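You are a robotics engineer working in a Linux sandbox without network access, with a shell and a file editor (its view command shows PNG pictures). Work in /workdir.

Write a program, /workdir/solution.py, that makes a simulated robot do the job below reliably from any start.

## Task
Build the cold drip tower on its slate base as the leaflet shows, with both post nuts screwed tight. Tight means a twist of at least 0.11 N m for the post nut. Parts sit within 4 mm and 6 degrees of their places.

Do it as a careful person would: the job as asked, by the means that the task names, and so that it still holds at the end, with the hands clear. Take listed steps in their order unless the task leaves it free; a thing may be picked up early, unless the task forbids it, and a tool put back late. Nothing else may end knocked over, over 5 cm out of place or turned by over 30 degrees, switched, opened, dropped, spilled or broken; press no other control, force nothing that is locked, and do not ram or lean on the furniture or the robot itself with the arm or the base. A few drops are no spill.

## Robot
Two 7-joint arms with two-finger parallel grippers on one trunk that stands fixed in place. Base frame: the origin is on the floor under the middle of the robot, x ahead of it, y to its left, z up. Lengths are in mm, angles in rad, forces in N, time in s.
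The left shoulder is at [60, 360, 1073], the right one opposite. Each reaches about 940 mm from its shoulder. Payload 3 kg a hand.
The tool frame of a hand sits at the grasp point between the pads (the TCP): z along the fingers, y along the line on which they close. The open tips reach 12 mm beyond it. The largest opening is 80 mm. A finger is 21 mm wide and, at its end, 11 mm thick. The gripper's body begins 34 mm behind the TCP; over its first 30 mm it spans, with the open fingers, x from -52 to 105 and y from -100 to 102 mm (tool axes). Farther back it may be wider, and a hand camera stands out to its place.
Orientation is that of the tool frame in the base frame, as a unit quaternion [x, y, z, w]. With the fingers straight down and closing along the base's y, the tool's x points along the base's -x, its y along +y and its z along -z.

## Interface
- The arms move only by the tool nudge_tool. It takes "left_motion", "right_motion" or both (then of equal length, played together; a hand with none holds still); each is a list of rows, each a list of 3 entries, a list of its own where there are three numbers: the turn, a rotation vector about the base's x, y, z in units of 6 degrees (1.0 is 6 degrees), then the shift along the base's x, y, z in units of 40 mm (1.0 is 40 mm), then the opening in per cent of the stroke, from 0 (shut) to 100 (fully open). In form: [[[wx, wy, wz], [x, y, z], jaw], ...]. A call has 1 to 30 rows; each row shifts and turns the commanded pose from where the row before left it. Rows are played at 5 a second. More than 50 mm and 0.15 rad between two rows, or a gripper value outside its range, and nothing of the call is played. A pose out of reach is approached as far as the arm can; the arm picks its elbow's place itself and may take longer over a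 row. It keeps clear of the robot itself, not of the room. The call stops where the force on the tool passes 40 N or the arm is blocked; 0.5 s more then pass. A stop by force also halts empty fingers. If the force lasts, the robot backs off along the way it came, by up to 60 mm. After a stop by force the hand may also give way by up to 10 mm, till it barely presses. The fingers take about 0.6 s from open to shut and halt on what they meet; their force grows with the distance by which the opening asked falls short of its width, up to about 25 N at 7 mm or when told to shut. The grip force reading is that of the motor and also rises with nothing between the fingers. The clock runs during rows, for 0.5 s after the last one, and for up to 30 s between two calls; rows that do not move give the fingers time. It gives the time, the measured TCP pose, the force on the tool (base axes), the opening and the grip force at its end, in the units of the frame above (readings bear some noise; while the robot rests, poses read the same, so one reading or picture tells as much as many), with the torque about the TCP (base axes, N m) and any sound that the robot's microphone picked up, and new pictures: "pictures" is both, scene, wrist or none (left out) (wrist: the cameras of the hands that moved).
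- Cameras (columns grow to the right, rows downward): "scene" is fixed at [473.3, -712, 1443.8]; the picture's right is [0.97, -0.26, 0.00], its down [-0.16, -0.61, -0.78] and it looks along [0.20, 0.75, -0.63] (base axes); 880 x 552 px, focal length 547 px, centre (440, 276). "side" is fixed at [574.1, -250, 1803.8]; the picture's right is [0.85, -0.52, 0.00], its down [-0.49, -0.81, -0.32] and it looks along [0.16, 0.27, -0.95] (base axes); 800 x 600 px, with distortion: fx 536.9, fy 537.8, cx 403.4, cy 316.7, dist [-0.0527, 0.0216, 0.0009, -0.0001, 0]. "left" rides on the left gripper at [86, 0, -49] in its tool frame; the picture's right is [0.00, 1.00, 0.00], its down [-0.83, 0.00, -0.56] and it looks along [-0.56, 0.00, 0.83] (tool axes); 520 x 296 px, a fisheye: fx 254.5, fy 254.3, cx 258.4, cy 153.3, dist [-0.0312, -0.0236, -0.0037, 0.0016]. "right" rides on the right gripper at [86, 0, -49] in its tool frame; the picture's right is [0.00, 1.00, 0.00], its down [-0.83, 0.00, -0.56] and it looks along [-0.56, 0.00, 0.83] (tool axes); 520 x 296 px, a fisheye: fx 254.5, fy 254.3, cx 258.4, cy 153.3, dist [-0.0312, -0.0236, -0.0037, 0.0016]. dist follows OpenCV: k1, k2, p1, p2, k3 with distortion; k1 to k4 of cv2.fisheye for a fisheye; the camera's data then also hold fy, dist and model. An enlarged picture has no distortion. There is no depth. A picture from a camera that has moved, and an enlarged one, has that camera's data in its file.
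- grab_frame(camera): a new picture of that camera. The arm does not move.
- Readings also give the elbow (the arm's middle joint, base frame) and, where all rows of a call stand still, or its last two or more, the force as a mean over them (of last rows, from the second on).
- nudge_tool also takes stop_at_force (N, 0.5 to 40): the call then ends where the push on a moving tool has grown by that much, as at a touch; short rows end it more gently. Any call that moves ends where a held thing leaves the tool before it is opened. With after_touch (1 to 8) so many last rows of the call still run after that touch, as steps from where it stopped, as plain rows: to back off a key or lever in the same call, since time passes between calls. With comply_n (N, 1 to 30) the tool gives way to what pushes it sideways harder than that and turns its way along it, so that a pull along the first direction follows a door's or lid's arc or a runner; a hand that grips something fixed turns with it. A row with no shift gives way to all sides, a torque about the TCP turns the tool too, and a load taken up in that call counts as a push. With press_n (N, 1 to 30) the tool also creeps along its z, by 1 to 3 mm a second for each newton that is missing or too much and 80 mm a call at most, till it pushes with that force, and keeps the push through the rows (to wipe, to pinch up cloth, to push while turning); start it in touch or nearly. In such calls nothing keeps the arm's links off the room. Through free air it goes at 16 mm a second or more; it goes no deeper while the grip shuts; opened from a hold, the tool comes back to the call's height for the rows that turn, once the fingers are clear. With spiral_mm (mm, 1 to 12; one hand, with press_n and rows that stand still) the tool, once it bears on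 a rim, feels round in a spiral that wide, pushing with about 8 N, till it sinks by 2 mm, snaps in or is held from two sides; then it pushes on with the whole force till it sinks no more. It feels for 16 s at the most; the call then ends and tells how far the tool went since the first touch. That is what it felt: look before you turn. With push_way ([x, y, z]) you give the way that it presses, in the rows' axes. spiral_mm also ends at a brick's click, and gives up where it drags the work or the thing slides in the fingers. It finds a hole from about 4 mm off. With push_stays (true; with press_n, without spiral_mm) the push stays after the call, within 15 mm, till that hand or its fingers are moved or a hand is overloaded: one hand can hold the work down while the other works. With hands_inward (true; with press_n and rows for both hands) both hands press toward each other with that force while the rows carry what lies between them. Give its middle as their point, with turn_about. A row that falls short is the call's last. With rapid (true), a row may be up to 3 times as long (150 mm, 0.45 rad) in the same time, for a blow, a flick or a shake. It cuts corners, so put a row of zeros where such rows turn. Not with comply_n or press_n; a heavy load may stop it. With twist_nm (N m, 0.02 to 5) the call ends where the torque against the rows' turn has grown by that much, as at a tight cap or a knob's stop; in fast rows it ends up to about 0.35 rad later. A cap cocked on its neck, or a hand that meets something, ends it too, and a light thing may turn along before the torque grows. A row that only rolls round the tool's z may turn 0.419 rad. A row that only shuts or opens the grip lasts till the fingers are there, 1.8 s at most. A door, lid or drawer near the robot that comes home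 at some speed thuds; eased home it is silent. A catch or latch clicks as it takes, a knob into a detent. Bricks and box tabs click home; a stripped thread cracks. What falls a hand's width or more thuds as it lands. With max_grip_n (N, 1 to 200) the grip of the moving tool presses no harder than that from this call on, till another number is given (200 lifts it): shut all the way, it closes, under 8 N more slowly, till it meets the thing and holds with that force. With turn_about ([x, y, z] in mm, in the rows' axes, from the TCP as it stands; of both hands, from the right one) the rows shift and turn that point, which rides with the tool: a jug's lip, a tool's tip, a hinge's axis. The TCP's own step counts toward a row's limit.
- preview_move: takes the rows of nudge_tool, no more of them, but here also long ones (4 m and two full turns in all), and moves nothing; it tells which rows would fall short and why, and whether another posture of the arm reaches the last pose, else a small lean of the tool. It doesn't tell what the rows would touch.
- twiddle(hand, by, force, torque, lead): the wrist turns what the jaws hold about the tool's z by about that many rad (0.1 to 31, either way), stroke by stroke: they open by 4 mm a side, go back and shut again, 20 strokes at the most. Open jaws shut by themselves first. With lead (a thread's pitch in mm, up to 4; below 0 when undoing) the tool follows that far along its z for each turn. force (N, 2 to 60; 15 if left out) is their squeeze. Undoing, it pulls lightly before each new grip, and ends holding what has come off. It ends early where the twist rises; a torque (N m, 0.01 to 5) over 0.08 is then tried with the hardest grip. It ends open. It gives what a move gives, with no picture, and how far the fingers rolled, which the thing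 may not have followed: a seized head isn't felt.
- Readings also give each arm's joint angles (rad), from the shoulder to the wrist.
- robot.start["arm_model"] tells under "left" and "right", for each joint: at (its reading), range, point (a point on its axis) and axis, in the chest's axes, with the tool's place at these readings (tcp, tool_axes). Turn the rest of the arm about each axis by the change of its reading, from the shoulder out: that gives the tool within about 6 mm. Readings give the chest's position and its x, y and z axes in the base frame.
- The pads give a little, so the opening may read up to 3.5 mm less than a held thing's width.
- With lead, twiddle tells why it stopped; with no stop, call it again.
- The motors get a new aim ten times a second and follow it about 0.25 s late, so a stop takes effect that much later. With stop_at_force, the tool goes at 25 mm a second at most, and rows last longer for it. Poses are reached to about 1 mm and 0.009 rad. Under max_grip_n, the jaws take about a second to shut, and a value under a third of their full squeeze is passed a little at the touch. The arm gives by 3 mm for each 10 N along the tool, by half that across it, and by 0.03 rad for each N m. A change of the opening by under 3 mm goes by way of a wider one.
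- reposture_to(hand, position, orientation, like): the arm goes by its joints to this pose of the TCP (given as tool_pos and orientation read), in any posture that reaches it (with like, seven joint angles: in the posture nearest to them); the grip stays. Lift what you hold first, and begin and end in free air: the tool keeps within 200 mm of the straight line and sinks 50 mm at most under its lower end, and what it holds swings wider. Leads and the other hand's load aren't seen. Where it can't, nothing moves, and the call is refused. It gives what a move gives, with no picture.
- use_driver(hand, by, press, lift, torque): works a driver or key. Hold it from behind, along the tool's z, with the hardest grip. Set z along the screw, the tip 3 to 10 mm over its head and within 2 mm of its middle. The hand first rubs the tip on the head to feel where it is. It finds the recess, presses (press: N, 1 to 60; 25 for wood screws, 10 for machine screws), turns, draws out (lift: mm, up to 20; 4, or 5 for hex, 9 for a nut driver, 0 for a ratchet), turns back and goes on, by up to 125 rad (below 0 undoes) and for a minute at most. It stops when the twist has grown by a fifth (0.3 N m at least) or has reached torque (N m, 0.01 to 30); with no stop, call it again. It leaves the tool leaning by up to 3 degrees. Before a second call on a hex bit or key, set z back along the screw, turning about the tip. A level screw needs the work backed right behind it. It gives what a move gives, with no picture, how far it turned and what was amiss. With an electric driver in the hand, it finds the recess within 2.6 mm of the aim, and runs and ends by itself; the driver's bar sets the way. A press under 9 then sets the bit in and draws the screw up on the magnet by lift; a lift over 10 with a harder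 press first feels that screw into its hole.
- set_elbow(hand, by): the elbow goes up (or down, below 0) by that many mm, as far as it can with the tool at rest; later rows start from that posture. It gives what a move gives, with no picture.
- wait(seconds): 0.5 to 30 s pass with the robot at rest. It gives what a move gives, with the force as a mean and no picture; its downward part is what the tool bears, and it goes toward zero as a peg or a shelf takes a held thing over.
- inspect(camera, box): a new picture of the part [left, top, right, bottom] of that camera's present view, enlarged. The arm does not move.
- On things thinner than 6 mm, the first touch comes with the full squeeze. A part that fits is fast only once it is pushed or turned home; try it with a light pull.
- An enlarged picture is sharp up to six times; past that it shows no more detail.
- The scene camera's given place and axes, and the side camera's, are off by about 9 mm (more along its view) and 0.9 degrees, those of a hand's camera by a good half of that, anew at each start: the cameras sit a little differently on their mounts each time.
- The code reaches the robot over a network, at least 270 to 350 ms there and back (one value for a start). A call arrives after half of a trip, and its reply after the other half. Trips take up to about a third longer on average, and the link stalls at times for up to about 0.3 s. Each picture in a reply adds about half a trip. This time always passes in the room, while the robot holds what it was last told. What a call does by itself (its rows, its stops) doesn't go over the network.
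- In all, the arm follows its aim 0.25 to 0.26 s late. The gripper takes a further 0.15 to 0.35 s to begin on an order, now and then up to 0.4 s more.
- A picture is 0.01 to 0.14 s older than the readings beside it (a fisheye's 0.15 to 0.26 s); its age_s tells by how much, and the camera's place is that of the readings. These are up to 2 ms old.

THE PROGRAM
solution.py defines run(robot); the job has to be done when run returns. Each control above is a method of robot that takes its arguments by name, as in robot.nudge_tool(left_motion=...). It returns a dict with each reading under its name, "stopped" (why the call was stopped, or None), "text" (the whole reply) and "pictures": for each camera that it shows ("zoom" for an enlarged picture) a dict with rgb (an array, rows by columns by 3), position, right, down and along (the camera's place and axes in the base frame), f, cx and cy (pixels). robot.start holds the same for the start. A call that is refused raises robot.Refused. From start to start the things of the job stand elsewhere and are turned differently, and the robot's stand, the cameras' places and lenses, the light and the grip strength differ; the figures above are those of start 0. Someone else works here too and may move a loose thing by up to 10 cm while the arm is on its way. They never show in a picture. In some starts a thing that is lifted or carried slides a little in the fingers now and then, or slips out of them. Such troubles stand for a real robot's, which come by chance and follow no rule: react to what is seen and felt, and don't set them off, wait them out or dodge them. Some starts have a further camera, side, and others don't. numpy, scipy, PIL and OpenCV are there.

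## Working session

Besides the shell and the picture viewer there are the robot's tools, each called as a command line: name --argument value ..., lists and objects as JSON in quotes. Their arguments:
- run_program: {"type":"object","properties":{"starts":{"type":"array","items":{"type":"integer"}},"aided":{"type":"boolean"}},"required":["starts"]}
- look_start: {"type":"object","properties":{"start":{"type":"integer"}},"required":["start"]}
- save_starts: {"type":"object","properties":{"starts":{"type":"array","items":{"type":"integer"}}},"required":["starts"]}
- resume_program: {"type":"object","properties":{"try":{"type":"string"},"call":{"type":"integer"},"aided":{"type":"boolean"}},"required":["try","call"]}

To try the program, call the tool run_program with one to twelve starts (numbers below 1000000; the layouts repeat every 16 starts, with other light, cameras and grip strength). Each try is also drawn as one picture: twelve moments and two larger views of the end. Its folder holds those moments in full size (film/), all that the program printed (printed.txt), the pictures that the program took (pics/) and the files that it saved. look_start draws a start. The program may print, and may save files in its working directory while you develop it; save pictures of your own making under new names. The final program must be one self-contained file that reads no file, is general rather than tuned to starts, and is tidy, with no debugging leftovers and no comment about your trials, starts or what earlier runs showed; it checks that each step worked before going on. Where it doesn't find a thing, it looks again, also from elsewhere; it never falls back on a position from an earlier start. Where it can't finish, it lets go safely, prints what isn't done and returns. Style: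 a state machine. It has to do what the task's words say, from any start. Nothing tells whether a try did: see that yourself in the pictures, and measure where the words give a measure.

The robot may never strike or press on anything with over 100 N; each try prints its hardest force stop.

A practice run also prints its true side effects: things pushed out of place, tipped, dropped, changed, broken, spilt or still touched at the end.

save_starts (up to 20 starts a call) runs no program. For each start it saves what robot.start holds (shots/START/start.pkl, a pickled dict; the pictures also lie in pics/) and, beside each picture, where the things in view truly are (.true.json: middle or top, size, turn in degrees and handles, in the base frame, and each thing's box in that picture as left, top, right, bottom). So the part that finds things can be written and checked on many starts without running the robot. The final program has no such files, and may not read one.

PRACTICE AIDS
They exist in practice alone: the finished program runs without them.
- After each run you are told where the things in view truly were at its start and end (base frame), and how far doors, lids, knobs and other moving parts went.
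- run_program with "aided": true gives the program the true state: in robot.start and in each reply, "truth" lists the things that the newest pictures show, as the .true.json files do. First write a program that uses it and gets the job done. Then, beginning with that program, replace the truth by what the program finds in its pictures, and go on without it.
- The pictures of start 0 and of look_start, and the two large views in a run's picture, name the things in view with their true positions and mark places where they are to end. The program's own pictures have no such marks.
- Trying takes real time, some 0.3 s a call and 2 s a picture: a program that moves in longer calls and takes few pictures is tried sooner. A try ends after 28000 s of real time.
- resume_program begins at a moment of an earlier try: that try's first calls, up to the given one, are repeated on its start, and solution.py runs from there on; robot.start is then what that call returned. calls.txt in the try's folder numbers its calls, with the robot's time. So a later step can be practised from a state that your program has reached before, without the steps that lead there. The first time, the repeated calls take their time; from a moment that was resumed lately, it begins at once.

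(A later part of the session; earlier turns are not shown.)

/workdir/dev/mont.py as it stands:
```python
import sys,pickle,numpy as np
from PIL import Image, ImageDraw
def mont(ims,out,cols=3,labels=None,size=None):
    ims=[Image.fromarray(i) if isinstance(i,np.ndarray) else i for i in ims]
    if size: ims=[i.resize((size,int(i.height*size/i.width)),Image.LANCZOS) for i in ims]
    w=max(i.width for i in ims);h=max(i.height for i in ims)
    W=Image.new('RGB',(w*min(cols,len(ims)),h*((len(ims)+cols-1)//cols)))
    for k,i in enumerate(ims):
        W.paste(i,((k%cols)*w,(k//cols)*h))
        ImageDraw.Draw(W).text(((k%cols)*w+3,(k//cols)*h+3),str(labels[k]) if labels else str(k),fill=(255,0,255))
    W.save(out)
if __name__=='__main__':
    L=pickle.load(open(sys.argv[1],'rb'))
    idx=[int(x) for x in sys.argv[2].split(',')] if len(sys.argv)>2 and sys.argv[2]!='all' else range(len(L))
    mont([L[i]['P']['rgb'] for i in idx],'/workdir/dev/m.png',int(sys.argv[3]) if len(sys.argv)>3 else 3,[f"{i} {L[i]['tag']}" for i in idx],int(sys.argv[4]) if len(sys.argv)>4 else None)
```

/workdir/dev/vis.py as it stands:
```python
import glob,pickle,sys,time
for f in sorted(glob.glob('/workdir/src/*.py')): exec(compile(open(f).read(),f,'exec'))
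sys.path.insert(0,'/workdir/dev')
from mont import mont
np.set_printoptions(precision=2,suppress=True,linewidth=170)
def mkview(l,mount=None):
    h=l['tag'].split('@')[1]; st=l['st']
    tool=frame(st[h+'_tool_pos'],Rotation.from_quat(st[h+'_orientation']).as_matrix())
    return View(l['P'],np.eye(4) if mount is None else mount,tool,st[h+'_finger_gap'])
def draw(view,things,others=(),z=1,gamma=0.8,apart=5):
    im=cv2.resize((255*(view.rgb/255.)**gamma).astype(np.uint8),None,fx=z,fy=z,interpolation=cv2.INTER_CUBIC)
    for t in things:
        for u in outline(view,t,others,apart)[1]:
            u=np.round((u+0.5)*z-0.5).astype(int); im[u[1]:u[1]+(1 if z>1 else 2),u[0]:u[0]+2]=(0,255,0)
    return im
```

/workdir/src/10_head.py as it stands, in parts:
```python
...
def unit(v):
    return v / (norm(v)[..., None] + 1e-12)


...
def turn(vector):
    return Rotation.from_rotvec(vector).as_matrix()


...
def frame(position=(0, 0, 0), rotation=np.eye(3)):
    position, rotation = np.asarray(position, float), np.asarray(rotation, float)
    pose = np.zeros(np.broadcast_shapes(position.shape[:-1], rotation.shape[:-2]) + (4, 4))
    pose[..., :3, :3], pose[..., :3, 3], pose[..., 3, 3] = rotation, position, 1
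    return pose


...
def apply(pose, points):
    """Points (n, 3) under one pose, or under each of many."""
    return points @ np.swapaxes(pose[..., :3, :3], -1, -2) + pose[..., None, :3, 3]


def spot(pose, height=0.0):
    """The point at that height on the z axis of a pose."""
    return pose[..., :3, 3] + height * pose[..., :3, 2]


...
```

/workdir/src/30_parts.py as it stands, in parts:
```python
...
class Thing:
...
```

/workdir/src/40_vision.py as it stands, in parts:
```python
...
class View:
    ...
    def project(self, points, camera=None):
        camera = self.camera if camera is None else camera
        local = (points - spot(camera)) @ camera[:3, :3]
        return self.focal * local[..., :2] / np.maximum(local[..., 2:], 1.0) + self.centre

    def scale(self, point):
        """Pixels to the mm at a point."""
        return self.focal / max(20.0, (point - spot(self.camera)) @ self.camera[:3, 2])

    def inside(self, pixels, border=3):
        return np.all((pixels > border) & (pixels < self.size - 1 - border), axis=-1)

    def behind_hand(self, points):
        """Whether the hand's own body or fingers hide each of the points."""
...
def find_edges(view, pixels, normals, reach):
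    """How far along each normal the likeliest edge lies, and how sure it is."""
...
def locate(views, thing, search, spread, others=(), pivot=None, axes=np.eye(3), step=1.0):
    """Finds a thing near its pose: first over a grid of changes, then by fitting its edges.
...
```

View /workdir/runs/003_start10/leaf.png

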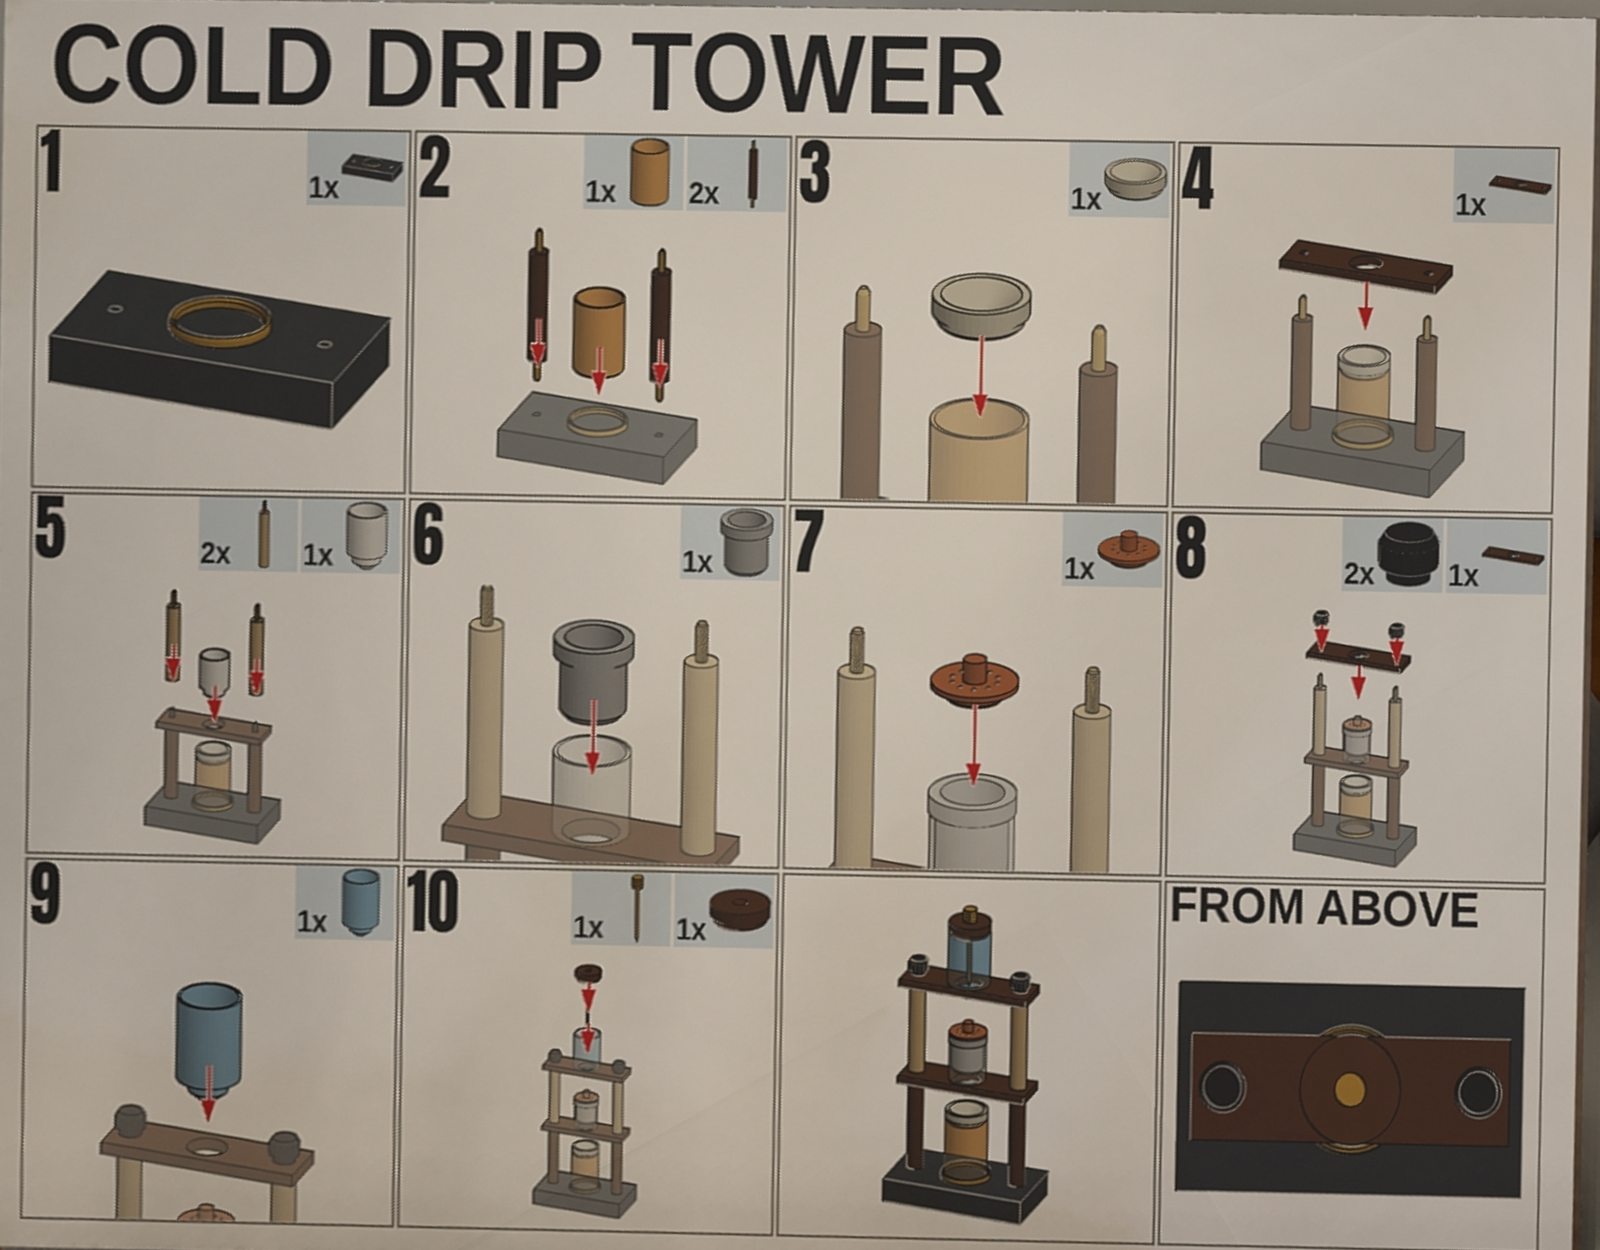

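View /workdir/start0/pics/000_side.png

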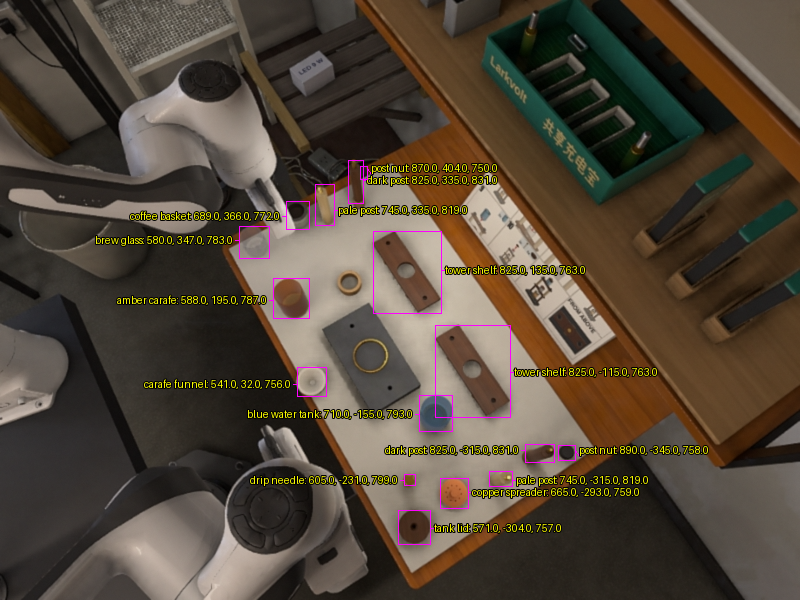

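View /workdir/start0/pics/000_scene.png

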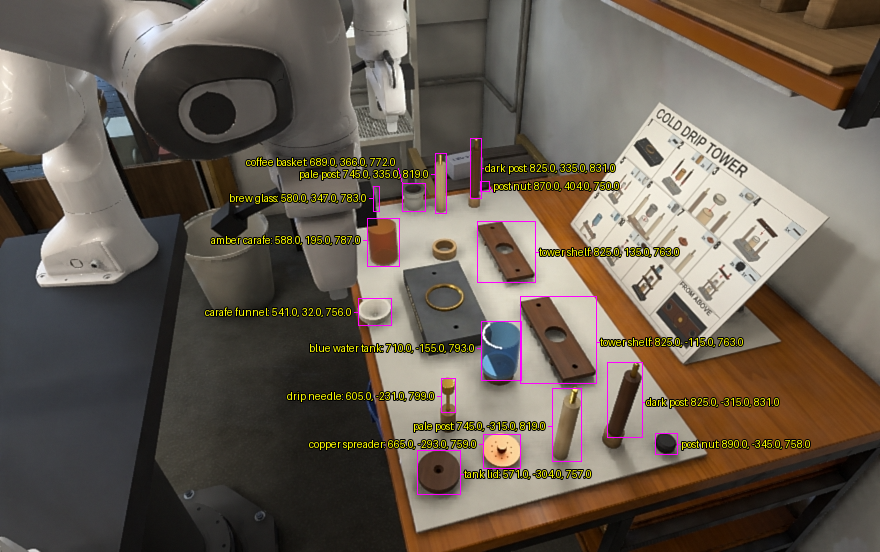

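```bash
cd /workdir; cat dev/cal2.py dev/sw.py dev/e1.py; ls shots/0 shots/0/pics; python3 -c "
import json
d=json.load(open('shots/0/pics/000_side.true.json'))
print(type(d))
for t in (d if isinstance(d,list) else d.get('things',d)): print(t)
"
```

```text
exec(open('dev/vis.py').read())
L=pickle.load(open('runs/005_start0/log.pkl','rb'))
V={h:[mkview(l) for l in L if l['tag']=='base@'+h] for h in('right','left')}
ims=[]
for h in V:
  for v in V[h]:
    t=Thing('base',frame([666,10,748],turn(UP*np.pi/2)))
    t0=time.time(); t,s=locate([v],t,[14,14,0,0,0,0],[3,3,5,.02,.02,.02],step=2)
    print(h,spot(t.pose,30),np.degrees(turn_vector(t.pose[:3,:3]@turn(-UP*np.pi/2))),round(s,2),round(v.faint,2),round(time.time()-t0,2)); ims.append(draw(v,[t]))
mont([ims[i] for i in(0,1,5,6)],'dev/m.png',2)
exec(open('dev/lib0.py').read())
import glob
def fk(M,q):
    T=np.eye(4); pts=[];axs=[]
    for i in range(7):
        p=np.array(M['point'][i]);a=np.array(M['axis'][i]); pts.append(T[:3,:3]@p+T[:3,3]+[0,0,1073]); axs.append(T[:3,:3]@a)
        G=np.eye(4); G[:3,:3]=Rot.from_rotvec(a/np.linalg.norm(a)*(q[i]-M['at'][i])).as_matrix(); G[:3,3]=p-G[:3,:3]@p; T=T@G
    return np.array(pts),np.array(axs),T[:3,:3]@M['tcp']+T[:3,3]+[0,0,1073]
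if __name__=='__main__':
  for f,s in(('005_start0',0),('007_start3',3)):
    M=pickle.load(open(f'shots/{s}/start.pkl','rb'))['arm_model']; seen=set()
    for l in pickle.load(open(f'runs/{f}/log.pkl','rb')):
        for h in('left','right'):
            q=l['st'][h+'_joint angles']; key=tuple(np.round(q,1))
            if key in seen: continue
            seen.add(key)
            P,A,t=fk(M[h],q); S,E,W=P[0],P[3],P[4]; d=(W-S)/np.linalg.norm(W-S); up=np.array([0,0,1.])-d[2]*d; up/=np.linalg.norm(up); lat=np.cross(up,d)
            z=Rot.from_quat(l['st'][h+'_orientation']).as_matrix()[:,2]
            print(h[0],np.round(l['st'][h+'_tool_pos']),np.round(z,1),np.round(q,2),'sw %.0f'%np.degrees(np.arctan2((E-S)@lat,(E-S)@up)),'ext %.1f'%np.linalg.norm(W-S),np.round(t-l['st'][h+'_tool_pos'],1))
def run(robot):
    b=Bot(robot); h='right'
    def rel(d,n=1,hold=0,tag='',**k):
        p,R=b.cmd[h]; d=np.array(d,float)
        r=b.call('nudge_tool',right_motion=[[[0,0,0],list(d/40/n),100]]*n+[[[0,0,0],[0,0,0],100]]*hold,**k); b.cmd[h]=(p+d,R)
        print(tag,np.round(d,1),n,'pos-cmd',np.round(b.pos(h)-p-d,1),r['right_orientation'],r['clock'])
    b.go(h,[600,-100,1050],ori(0))
    r=b.call('wait',seconds=2); print('wait',np.round(b.pos(h)-b.cmd[h][0],1))
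    for k in range(3):
        T=np.array([600,-100+(k%2)*100+50,1050.]); b.go(h,T)
        for i in range(4):
            rel(T-b.pos(h),tag='corr'); print('      off',np.round(b.pos(h)-T,1))
    for i in range(8): rel([0,0,-2],tag='2mm')
    for i in range(6): rel([0,0,-5],tag='5mm')
    for i in range(5): rel([0,0,10],n=5,tag='10mm slow')
    for i in range(5): rel([0,0,-10],n=1,tag='10mm fast')
    for i in range(5): rel([0,0,20*(-1)**i],n=10,tag='20mm slow')
    for i in range(5): rel([0,0,-20*(-1)**i],n=4,tag='20mm guarded',stop_at_force=10)
    for i in range(4): rel([0,0,40*(-1)**i],n=1,tag='40mm fast')
shots/0:
pics
start.pkl

shots/0/pics:
000_left.json
000_left.png
000_left.true.json
000_right.json
000_right.png
000_right.true.json
000_scene.json
000_scene.png
000_scene.true.json
000_side.json
000_side.png
000_side.true.json
<class 'dict'>
{'name': 'dark post', 'centre': [825.0, 335.0, 831.0], 'size': [22.0, 22.0, 166.0], 'yaw': -90.0, 'tilt': 0, 'foot_top_z': [748.0, 914.0], 'box': [348, 160, 363, 203]}
{'name': 'pale post', 'centre': [745.0, 335.0, 819.0], 'size': [22.0, 22.0, 142.0], 'yaw': -90.0, 'tilt': 0, 'foot_top_z': [748.0, 890.0], 'box': [315, 184, 334, 225]}
{'name': 'tower shelf', 'centre': [825.0, 135.0, 763.0], 'size': [184.0, 56.0, 10.0], 'yaw': -90.0, 'tilt': 0, 'foot_top_z': [758.0, 768.0], 'box': [373, 231, 441, 313]}
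{'name': 'dark post', 'centre': [825.0, -315.0, 831.0], 'size': [22.0, 22.0, 166.0], 'yaw': -90.0, 'tilt': 0, 'foot_top_z': [748.0, 914.0], 'box': [525, 444, 554, 462]}
{'name': 'pale post', 'centre': [745.0, -315.0, 819.0], 'size': [22.0, 22.0, 142.0], 'yaw': -90.0, 'tilt': 0, 'foot_top_z': [748.0, 890.0], 'box': [489, 471, 512, 486]}
{'name': 'tower shelf', 'centre': [825.0, -115.0, 763.0], 'size': [184.0, 56.0, 10.0], 'yaw': -90.0, 'tilt': 0, 'foot_top_z': [758.0, 768.0], 'box': [435, 325, 510, 417]}
{'name': 'amber carafe', 'centre': [588.0, 195.0, 787.0], 'size': [58.0, 58.0, 78.0], 'yaw': 41.0, 'tilt': 0, 'foot_top_z': [748.0, 826.0], 'box': [273, 278, 309, 318]}
{'name': 'carafe funnel', 'centre': [541.0, 32.0, 756.0], 'size': [58.0, 58.0, 17.0], 'yaw': 147.0, 'tilt': 0, 'foot_top_z': [748.0, 765.0], 'box': [297, 367, 326, 396]}
{'name': 'brew glass', 'centre': [580.0, 347.0, 783.0], 'size': [50.0, 49.0, 70.0], 'yaw': -55.0, 'tilt': 0, 'foot_top_z': [748.0, 818.0], 'box': [239, 226, 269, 258]}
{'name': 'coffee basket', 'centre': [689.0, 366.0, 772.0], 'size': [52.0, 52.0, 48.0], 'yaw': 171.0, 'tilt': 0, 'foot_top_z': [748.0, 796.0], 'box': [286, 201, 309, 229]}
{'name': 'copper spreader', 'centre': [665.0, -293.0, 759.0], 'size': [52.0, 52.0, 22.0], 'yaw': 70.0, 'tilt': 0, 'foot_top_z': [748.0, 770.0], 'box': [440, 478, 468, 508]}
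{'name': 'blue water tank', 'centre': [710.0, -155.0, 793.0], 'size': [58.0, 57.0, 90.0], 'yaw': -90.0, 'tilt': 0, 'foot_top_z': [748.0, 838.0], 'box': [419, 395, 452, 431]}
{'name': 'tank lid', 'centre': [571.0, -304.0, 757.0], 'size': [58.0, 58.0, 18.0], 'yaw': 64.0, 'tilt': 0, 'foot_top_z': [748.0, 766.0], 'box': [398, 510, 430, 544]}
{'name': 'drip needle', 'centre': [605.0, -231.0, 799.0], 'size': [18.0, 18.0, 102.0], 'yaw': -90.0, 'tilt': 1, 'foot_top_z': [748.0, 850.0], 'box': [404, 474, 415, 485]}
{'name': 'post nut', 'centre': [870.0, 404.0, 750.0], 'size': [27.0, 27.0, 20.0], 'yaw': 98.0, 'tilt': 0, 'foot_top_z': [740.0, 760.0], 'box': [360, 166, 367, 179]}
{'name': 'post nut', 'centre': [890.0, -345.0, 758.0], 'size': [27.0, 27.0, 20.0], 'yaw': 50.0, 'tilt': 0, 'foot_top_z': [748.0, 768.0], 'box': [558, 445, 575, 460]}
```

```bash
cd /workdir; cat > dev/cal3.py <<'EOF'
exec(open('dev/vis.py').read())
L=pickle.load(open('runs/005_start0/log.pkl','rb'))
V=[(k,mkview(l)) for k,h in enumerate(('right','left')) for l in L if l['tag']=='base@'+h]
names='L W ro ri rh hole px'.split()
d0=np.array([198,110,33.5,31,5,4.3,73])
def circ(x,z,r,n):
    a=np.arange(n)*2*np.pi/n; w=np.stack([np.cos(a),np.sin(a),0*a],1); return np.array([x,0,z])+r*w,np.cross(UP,w)
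def seg(a,b,n):
    s=(np.arange(n)[:,None]+.5)/n; return a+s*(b-a),np.tile(unit(b-a),(n,1))
def pts(d):
    c=np.array([[1,1,1],[1,-1,1],[-1,-1,1],[-1,1,1]])*[d[0]/2,d[1]/2,30]
    l=[seg(a,b,40) for a,b in zip(c,np.roll(c,1,0))]+[circ(0,30+d[4],d[2],80),circ(0,30+d[4],d[3],80),circ(d[6],30,d[5],20),circ(-d[6],30,d[5],20)]
    return np.concatenate([x[0] for x in l]),np.concatenate([x[1] for x in l]),np.concatenate([[i]*len(x[0]) for i,x in enumerate(l)])
def state(p):
    B=frame(np.array([666,10,748])+p[:3],turn(UP*(np.pi/2+p[3])))
    M=[frame(p[4+6*k:7+6*k],turn(p[7+6*k:10+6*k])) for k in(0,1)]
    return B,M,d0+p[16:]
spread=np.array([10,10,5,.05]+[6,6,6,.02,.02,.02]*2+[5,5,2,2,2,1,.01])
# initial: per-view locate then solve
T=[]
for k,v in V:
    t,s=locate([v],Thing('base',frame([666,10,748],turn(UP*np.pi/2))),[14,14,0,0,0,0],[3,3,5,.02,.02,.02],step=2); T.append(t)
P0,_,_=pts(d0)
def c0(p):
    B,M,d=state(p)
    return np.concatenate([(v.project(apply(B,P0[::7]),v.stated@M[k])-v.project(apply(t.pose,P0[::7]))).ravel()/5 for (k,v),t in zip(V,T)]+[p/spread])
p=least_squares(c0,np.zeros(23),x_scale=spread).x
for reach in(3,2,1.2,.8,.6,.6):
    B,M,d=state(p); P,D,G=pts(d); ms=[]
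    for k,v in V:
        v.mount=M[k]; W=apply(B,P); u=v.project(W); keep=v.inside(u)&~v.behind_hand(W)
        al=unit(v.project(W+.1*D@B[:3,:3].T)-u); n=al[:,::-1]*[1,-1]
        off,sure=find_edges(v,u,n,max(1.5,reach*v.scale(spot(B)))); ms.append((u+off[:,None]*n,n,sure*keep))
    def miss(p):
        B,M,d=state(p); W=apply(B,pts(d)[0])
        return np.array([dot(v.project(W,v.stated@M[k])-m[0],m[1]) for (k,v),m in zip(V,ms)])
    w=np.array([m[2] for m in ms])
    r=least_squares(lambda p:np.r_[(miss(p)*np.sqrt(w)).ravel(),p/spread],p,x_scale=spread,loss='cauchy',f_scale=max(.6,reach)); p=r.x
B,M,d=state(p); print(spot(B),np.degrees(p[3]),dict(zip(names,d.round(2))))
for k in(0,1): print(p[4+6*k:7+6*k],np.degrees(p[7+6*k:10+6*k]))
m=miss(p)
for i,(k,v) in enumerate(V): print(k,round(v.scale(spot(B)),1),np.array([np.median(np.abs(m[i][(G==g)&(w[i]>.3)])) if ((G==g)&(w[i]>.3)).any() else np.nan for g in range(8)]))
ims=[]
for i in(0,2,5,6):
    k,v=V[i]; im=cv2.resize((255*(v.rgb/255.)**.7).astype(np.uint8),None,fx=2,fy=2,interpolation=cv2.INTER_CUBIC)
    for u in v.project(apply(B,pts(d)[0]))[::2]:
        u=np.round((u+.5)*2-.5).astype(int); im[max(u[1],0):max(u[1]+2,0),max(u[0],0):max(u[0]+2,0)]=(0,255,0)
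    ims.append(im[150:900])
mont(ims,'dev/m.png',2)
EOF
python3 dev/cal3.py
```

```text
[664.83   9.11 748.23] -0.08331530840099118 {'L': np.float64(199.1), 'W': np.float64(109.31), 'ro': np.float64(33.39), 'ri': np.float64(31.21), 'rh': np.float64(6.27), 'hole': np.float64(4.47), 'px': np.float64(73.7)}
[-2.52 -8.07 -5.54] [ 0.    0.38 -0.2 ]
[-0.98 -3.12 -0.13] [-0.05  0.28  0.01]
0 2.4 [0.52 0.16 0.49 0.14 0.47 0.47 0.72 0.19]
0 2.3 [0.33 0.39 0.04 0.5  0.25 0.15 0.38 0.35]
0 2.4 [1.1  0.87 0.11 0.78 0.44 0.12 0.32 0.47]
0 2.6 [0.31  nan 0.14 0.18 0.25 0.13 0.25 0.24]
0 2.7 [0.15  nan 0.37  nan 0.39 0.47 0.51 0.74]
0 2.1 [0.39 0.77 0.22 1.28 0.43 0.2  0.33 0.73]
0 2.5 [0.17 0.88 0.43 0.3  0.22 0.11 0.12 0.31]
1 2.5 [0.14 0.12 0.06 0.41 0.18 0.14 0.18 0.2 ]
1 2.4 [0.16 0.23 0.19 0.8  0.49 0.47 0.16 0.43]
1 2.4 [0.2  0.58 0.62 0.84 0.54 0.47 0.56 0.75]
1 2.7 [0.34  nan 0.1   nan 0.14 0.18 0.3  0.16]
1 2.7 [0.16  nan 0.22  nan 0.22 0.25 0.74 0.57]
1 2.2 [0.35 0.4  0.1  0.58 0.26 0.4  0.48 0.35]
1 2.5 [0.18 0.07 0.08 1.03 0.23 0.18 0.13 0.44]
```

View /workdir/dev/m.png

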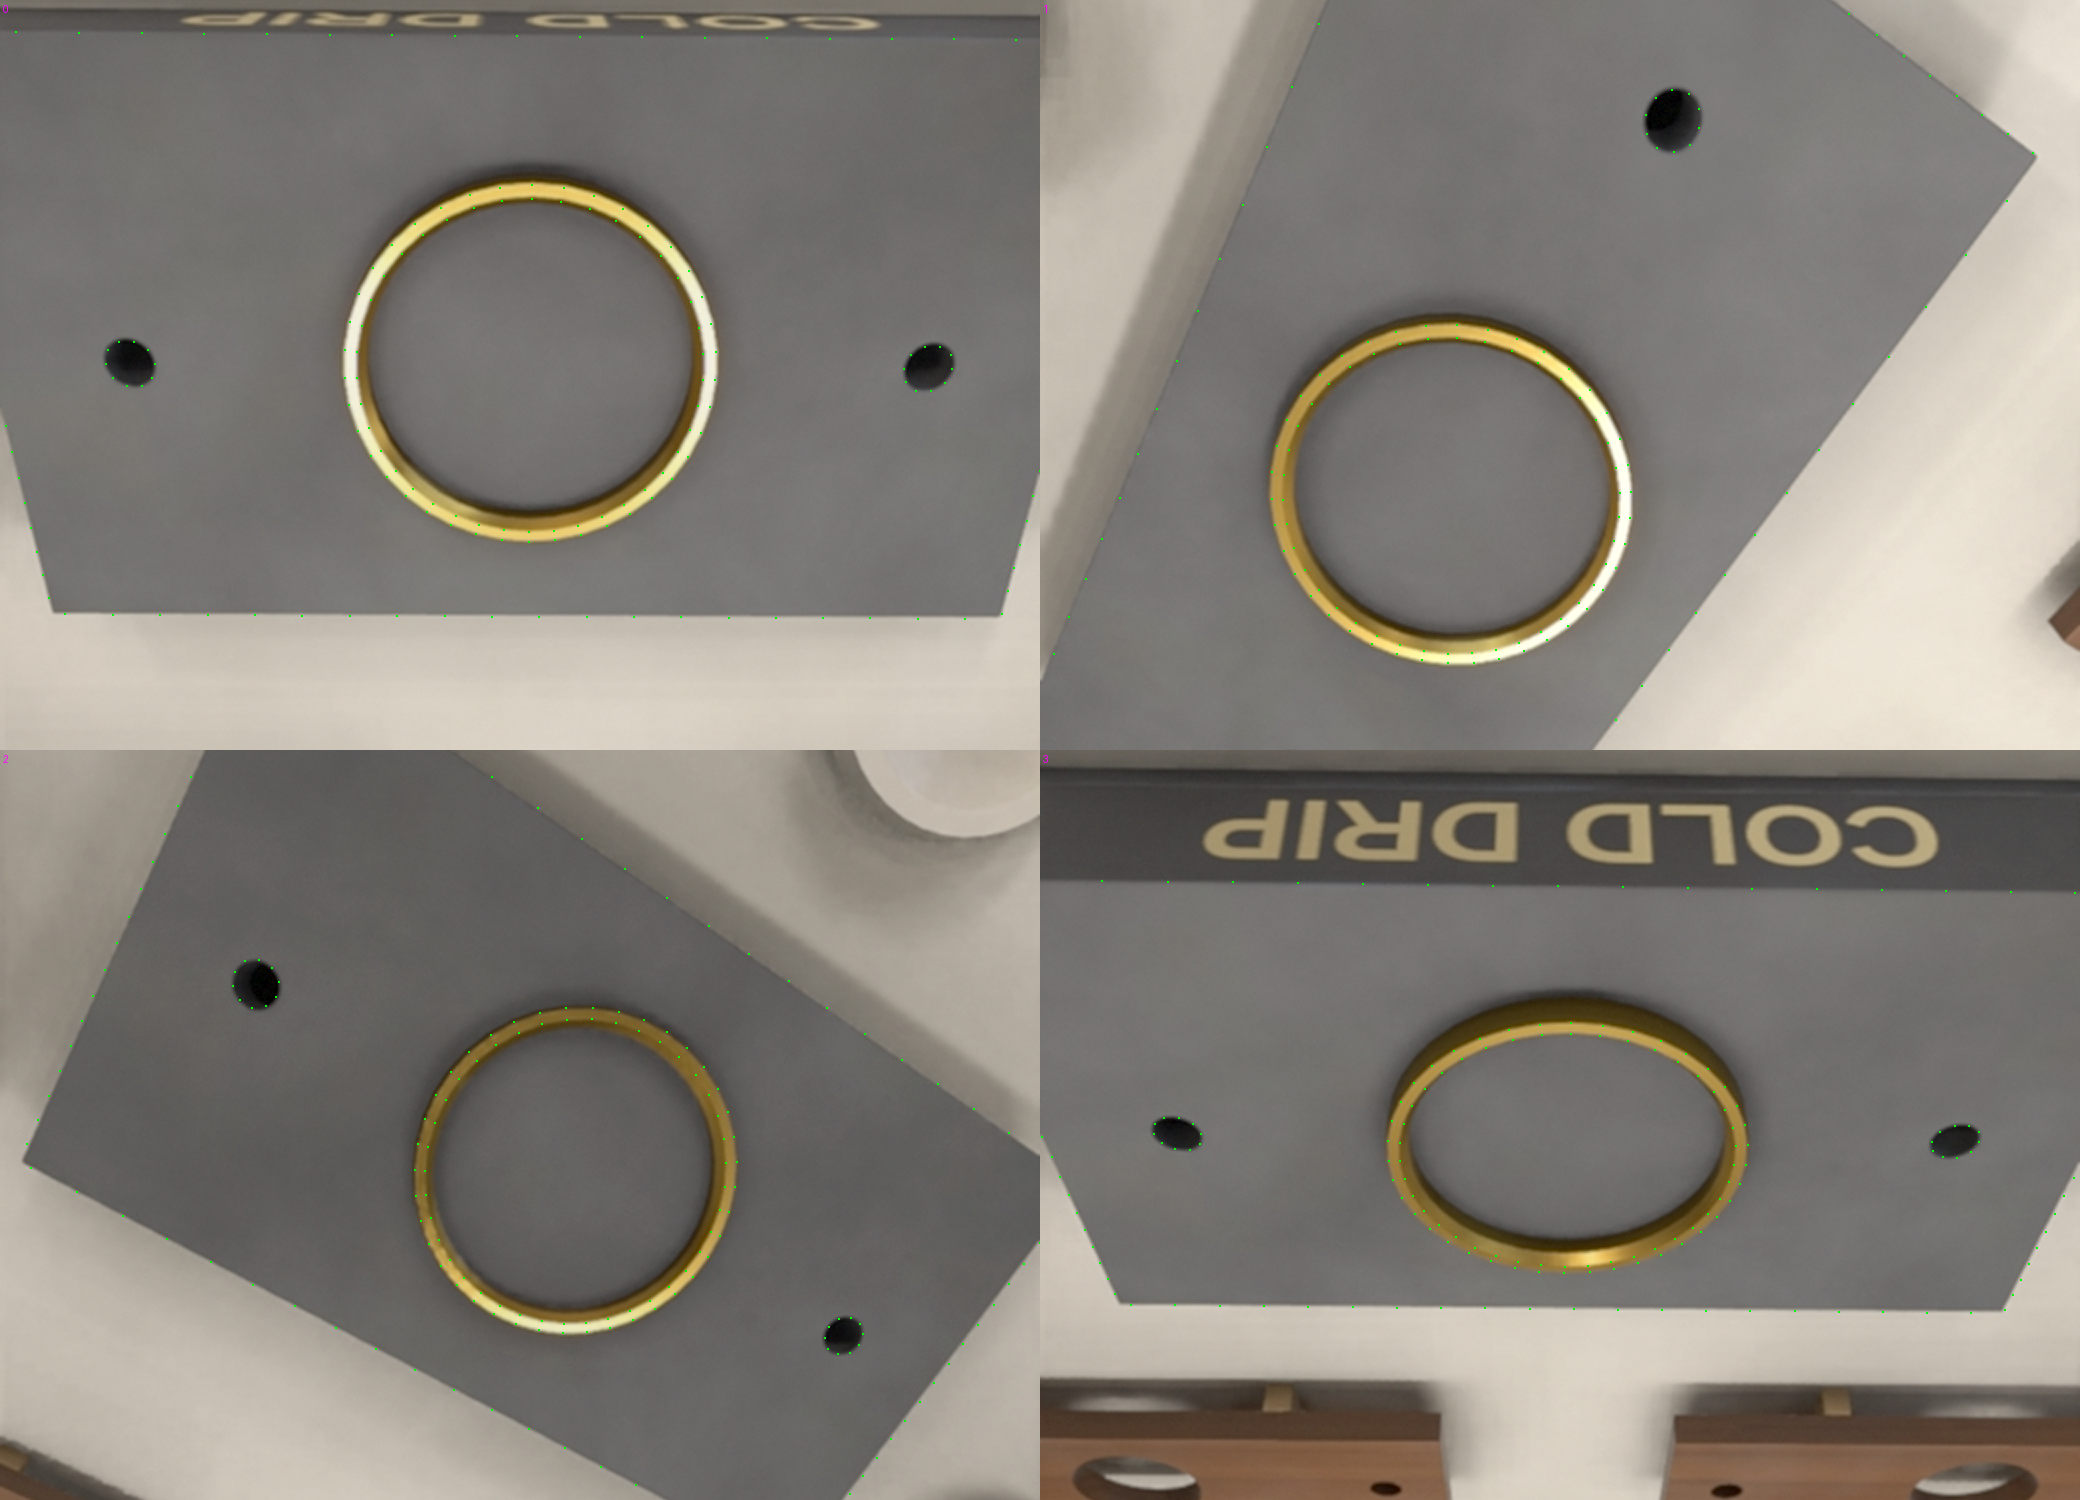

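```bash
cd /workdir; cat >> dev/cal3.py <<'EOF'
# variants
def variant(fix,focal=False,perview=0):
    n=len(V)
    def st(q):
        p=q[:23].copy()
        for i,val in fix.items(): p[16+i]=val-d0[i]
        return p
    def miss2(q):
        B,M,d=state(st(q)); W=apply(B,pts(d)[0]); out=[]
        for i,((k,v),m) in enumerate(zip(V,ms)):
            c=v.stated@M[k]
            if perview: c=c@frame(q[25+6*i:28+6*i],turn(q[28+6*i:31+6*i]))
            u=v.project(W,c)
            if focal: u=(u-v.centre)*(1+q[23+k])+v.centre
            out.append(dot(u-m[0],m[1]))
        return np.array(out)
    sp=np.r_[spread[:22],2,.01,.01,([.15]*3+[.0005]*3)*n*(perview>0)]
    q=np.r_[p,0,0,np.zeros(6*n*(perview>0))]
    for it in range(3):
        ww=np.sqrt(w/(1+(miss2(q)/.6)**2))/2
        q=least_squares(lambda q:np.r_[(miss2(q)*ww).ravel(),q/sp],q,x_scale=sp).x
    B,M,d=state(st(q)); m=miss2(q)
    print(fix,focal,perview,'rms',np.median(np.abs(m[w>.3])).round(3),spot(B),d,'f',q[23:25]*100); print('    ',q[4:7],np.degrees(q[7:10]),q[10:13],np.degrees(q[13:16]))
    if perview: print(np.c_[q[25:].reshape(-1,6)[:,:3],np.degrees(q[25:].reshape(-1,6)[:,3:])])
variant({});variant({},True);variant({6:74});variant({6:73});variant({6:74},True);variant({},False,1)
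EOF
python3 dev/cal3.py | tail -32
```

```text
1 2.4 [0.16 0.23 0.19 0.8  0.49 0.47 0.16 0.43]
1 2.4 [0.2  0.58 0.62 0.84 0.54 0.47 0.56 0.75]
1 2.7 [0.34  nan 0.1   nan 0.14 0.18 0.3  0.16]
1 2.7 [0.16  nan 0.22  nan 0.22 0.25 0.74 0.57]
1 2.2 [0.35 0.4  0.1  0.58 0.26 0.4  0.48 0.35]
1 2.5 [0.18 0.07 0.08 1.03 0.23 0.18 0.13 0.44]
{} False 0 rms 0.291 [664.84   9.11 748.24] [199.05 109.29  33.39  31.21   6.27   4.47  73.68] f [0. 0.]
     [-2.51 -8.07 -5.49] [ 0.    0.38 -0.2 ] [-0.98 -3.13 -0.08] [-0.05  0.27  0.01]
{} True 0 rms 0.274 [664.77   9.11 748.25] [199.72 109.66  33.51  31.32   6.22   4.49  73.94] f [-0.76 -0.23]
     [-2.54 -8.36 -4.71] [-0.09  0.38 -0.2 ] [-1.   -3.1  -0.43] [-0.07  0.28  0.01]
{6: 74} False 0 rms 0.298 [664.78   9.11 748.23] [199.79 109.68  33.5   31.32   6.3    4.49  74.  ] f [0. 0.]
     [-2.53 -7.94 -6.36] [ 0.    0.38 -0.2 ] [-0.99 -2.94 -0.93] [-0.04  0.28  0.02]
{6: 73} False 0 rms 0.307 [664.95   9.11 748.25] [197.54 108.5   33.15  30.98   6.22   4.43  73.  ] f [0. 0.]
     [-2.54 -8.38 -3.7 ] [ 0.    0.39 -0.18] [-0.91 -3.53  1.66] [-0.06  0.26  0.01]
{6: 74} True 0 rms 0.274 [664.76   9.11 748.25] [199.8  109.7   33.52  31.34   6.22   4.49  74.  ] f [-0.78 -0.27]
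     [-2.53 -8.35 -4.75] [-0.09  0.38 -0.2 ] [-1.   -3.09 -0.45] [-0.08  0.28  0.01]
{} False 1 rms 0.172 [664.9    9.14 748.35] [198.59 109.06  33.33  31.16   6.18   4.46  73.54] f [-0. -0.]
     [-3.05 -8.49 -5.08] [-0.08  0.5  -0.17] [-0.61 -3.11  0.35] [-0.03  0.2  -0.04]
[[-0.04  0.11  0.07 -0.02 -0.01 -0.  ]
 [ 0.04  0.03  0.05 -0.01  0.01 -0.  ]
 [ 0.05 -0.04  0.17  0.    0.01  0.01]
 [-0.07 -0.06  0.01  0.01 -0.02 -0.  ]
 [ 0.05 -0.08 -0.01  0.01  0.01 -0.  ]
 [-0.04 -0.02 -0.22  0.01 -0.   -0.  ]
 [ 0.02  0.05 -0.06 -0.01  0.    0.  ]
 [-0.01  0.04 -0.03 -0.01 -0.   -0.  ]
 [ 0.05  0.12  0.03 -0.02  0.01  0.  ]
 [-0.01 -0.18  0.05  0.03 -0.    0.  ]
 [ 0.07  0.02  0.03 -0.    0.02  0.  ]
 [ 0.01 -0.09 -0.01  0.01  0.    0.  ]
 [-0.08  0.05  0.01 -0.01 -0.01 -0.01]
 [-0.03  0.04 -0.07 -0.01 -0.01 -0.  ]]
```

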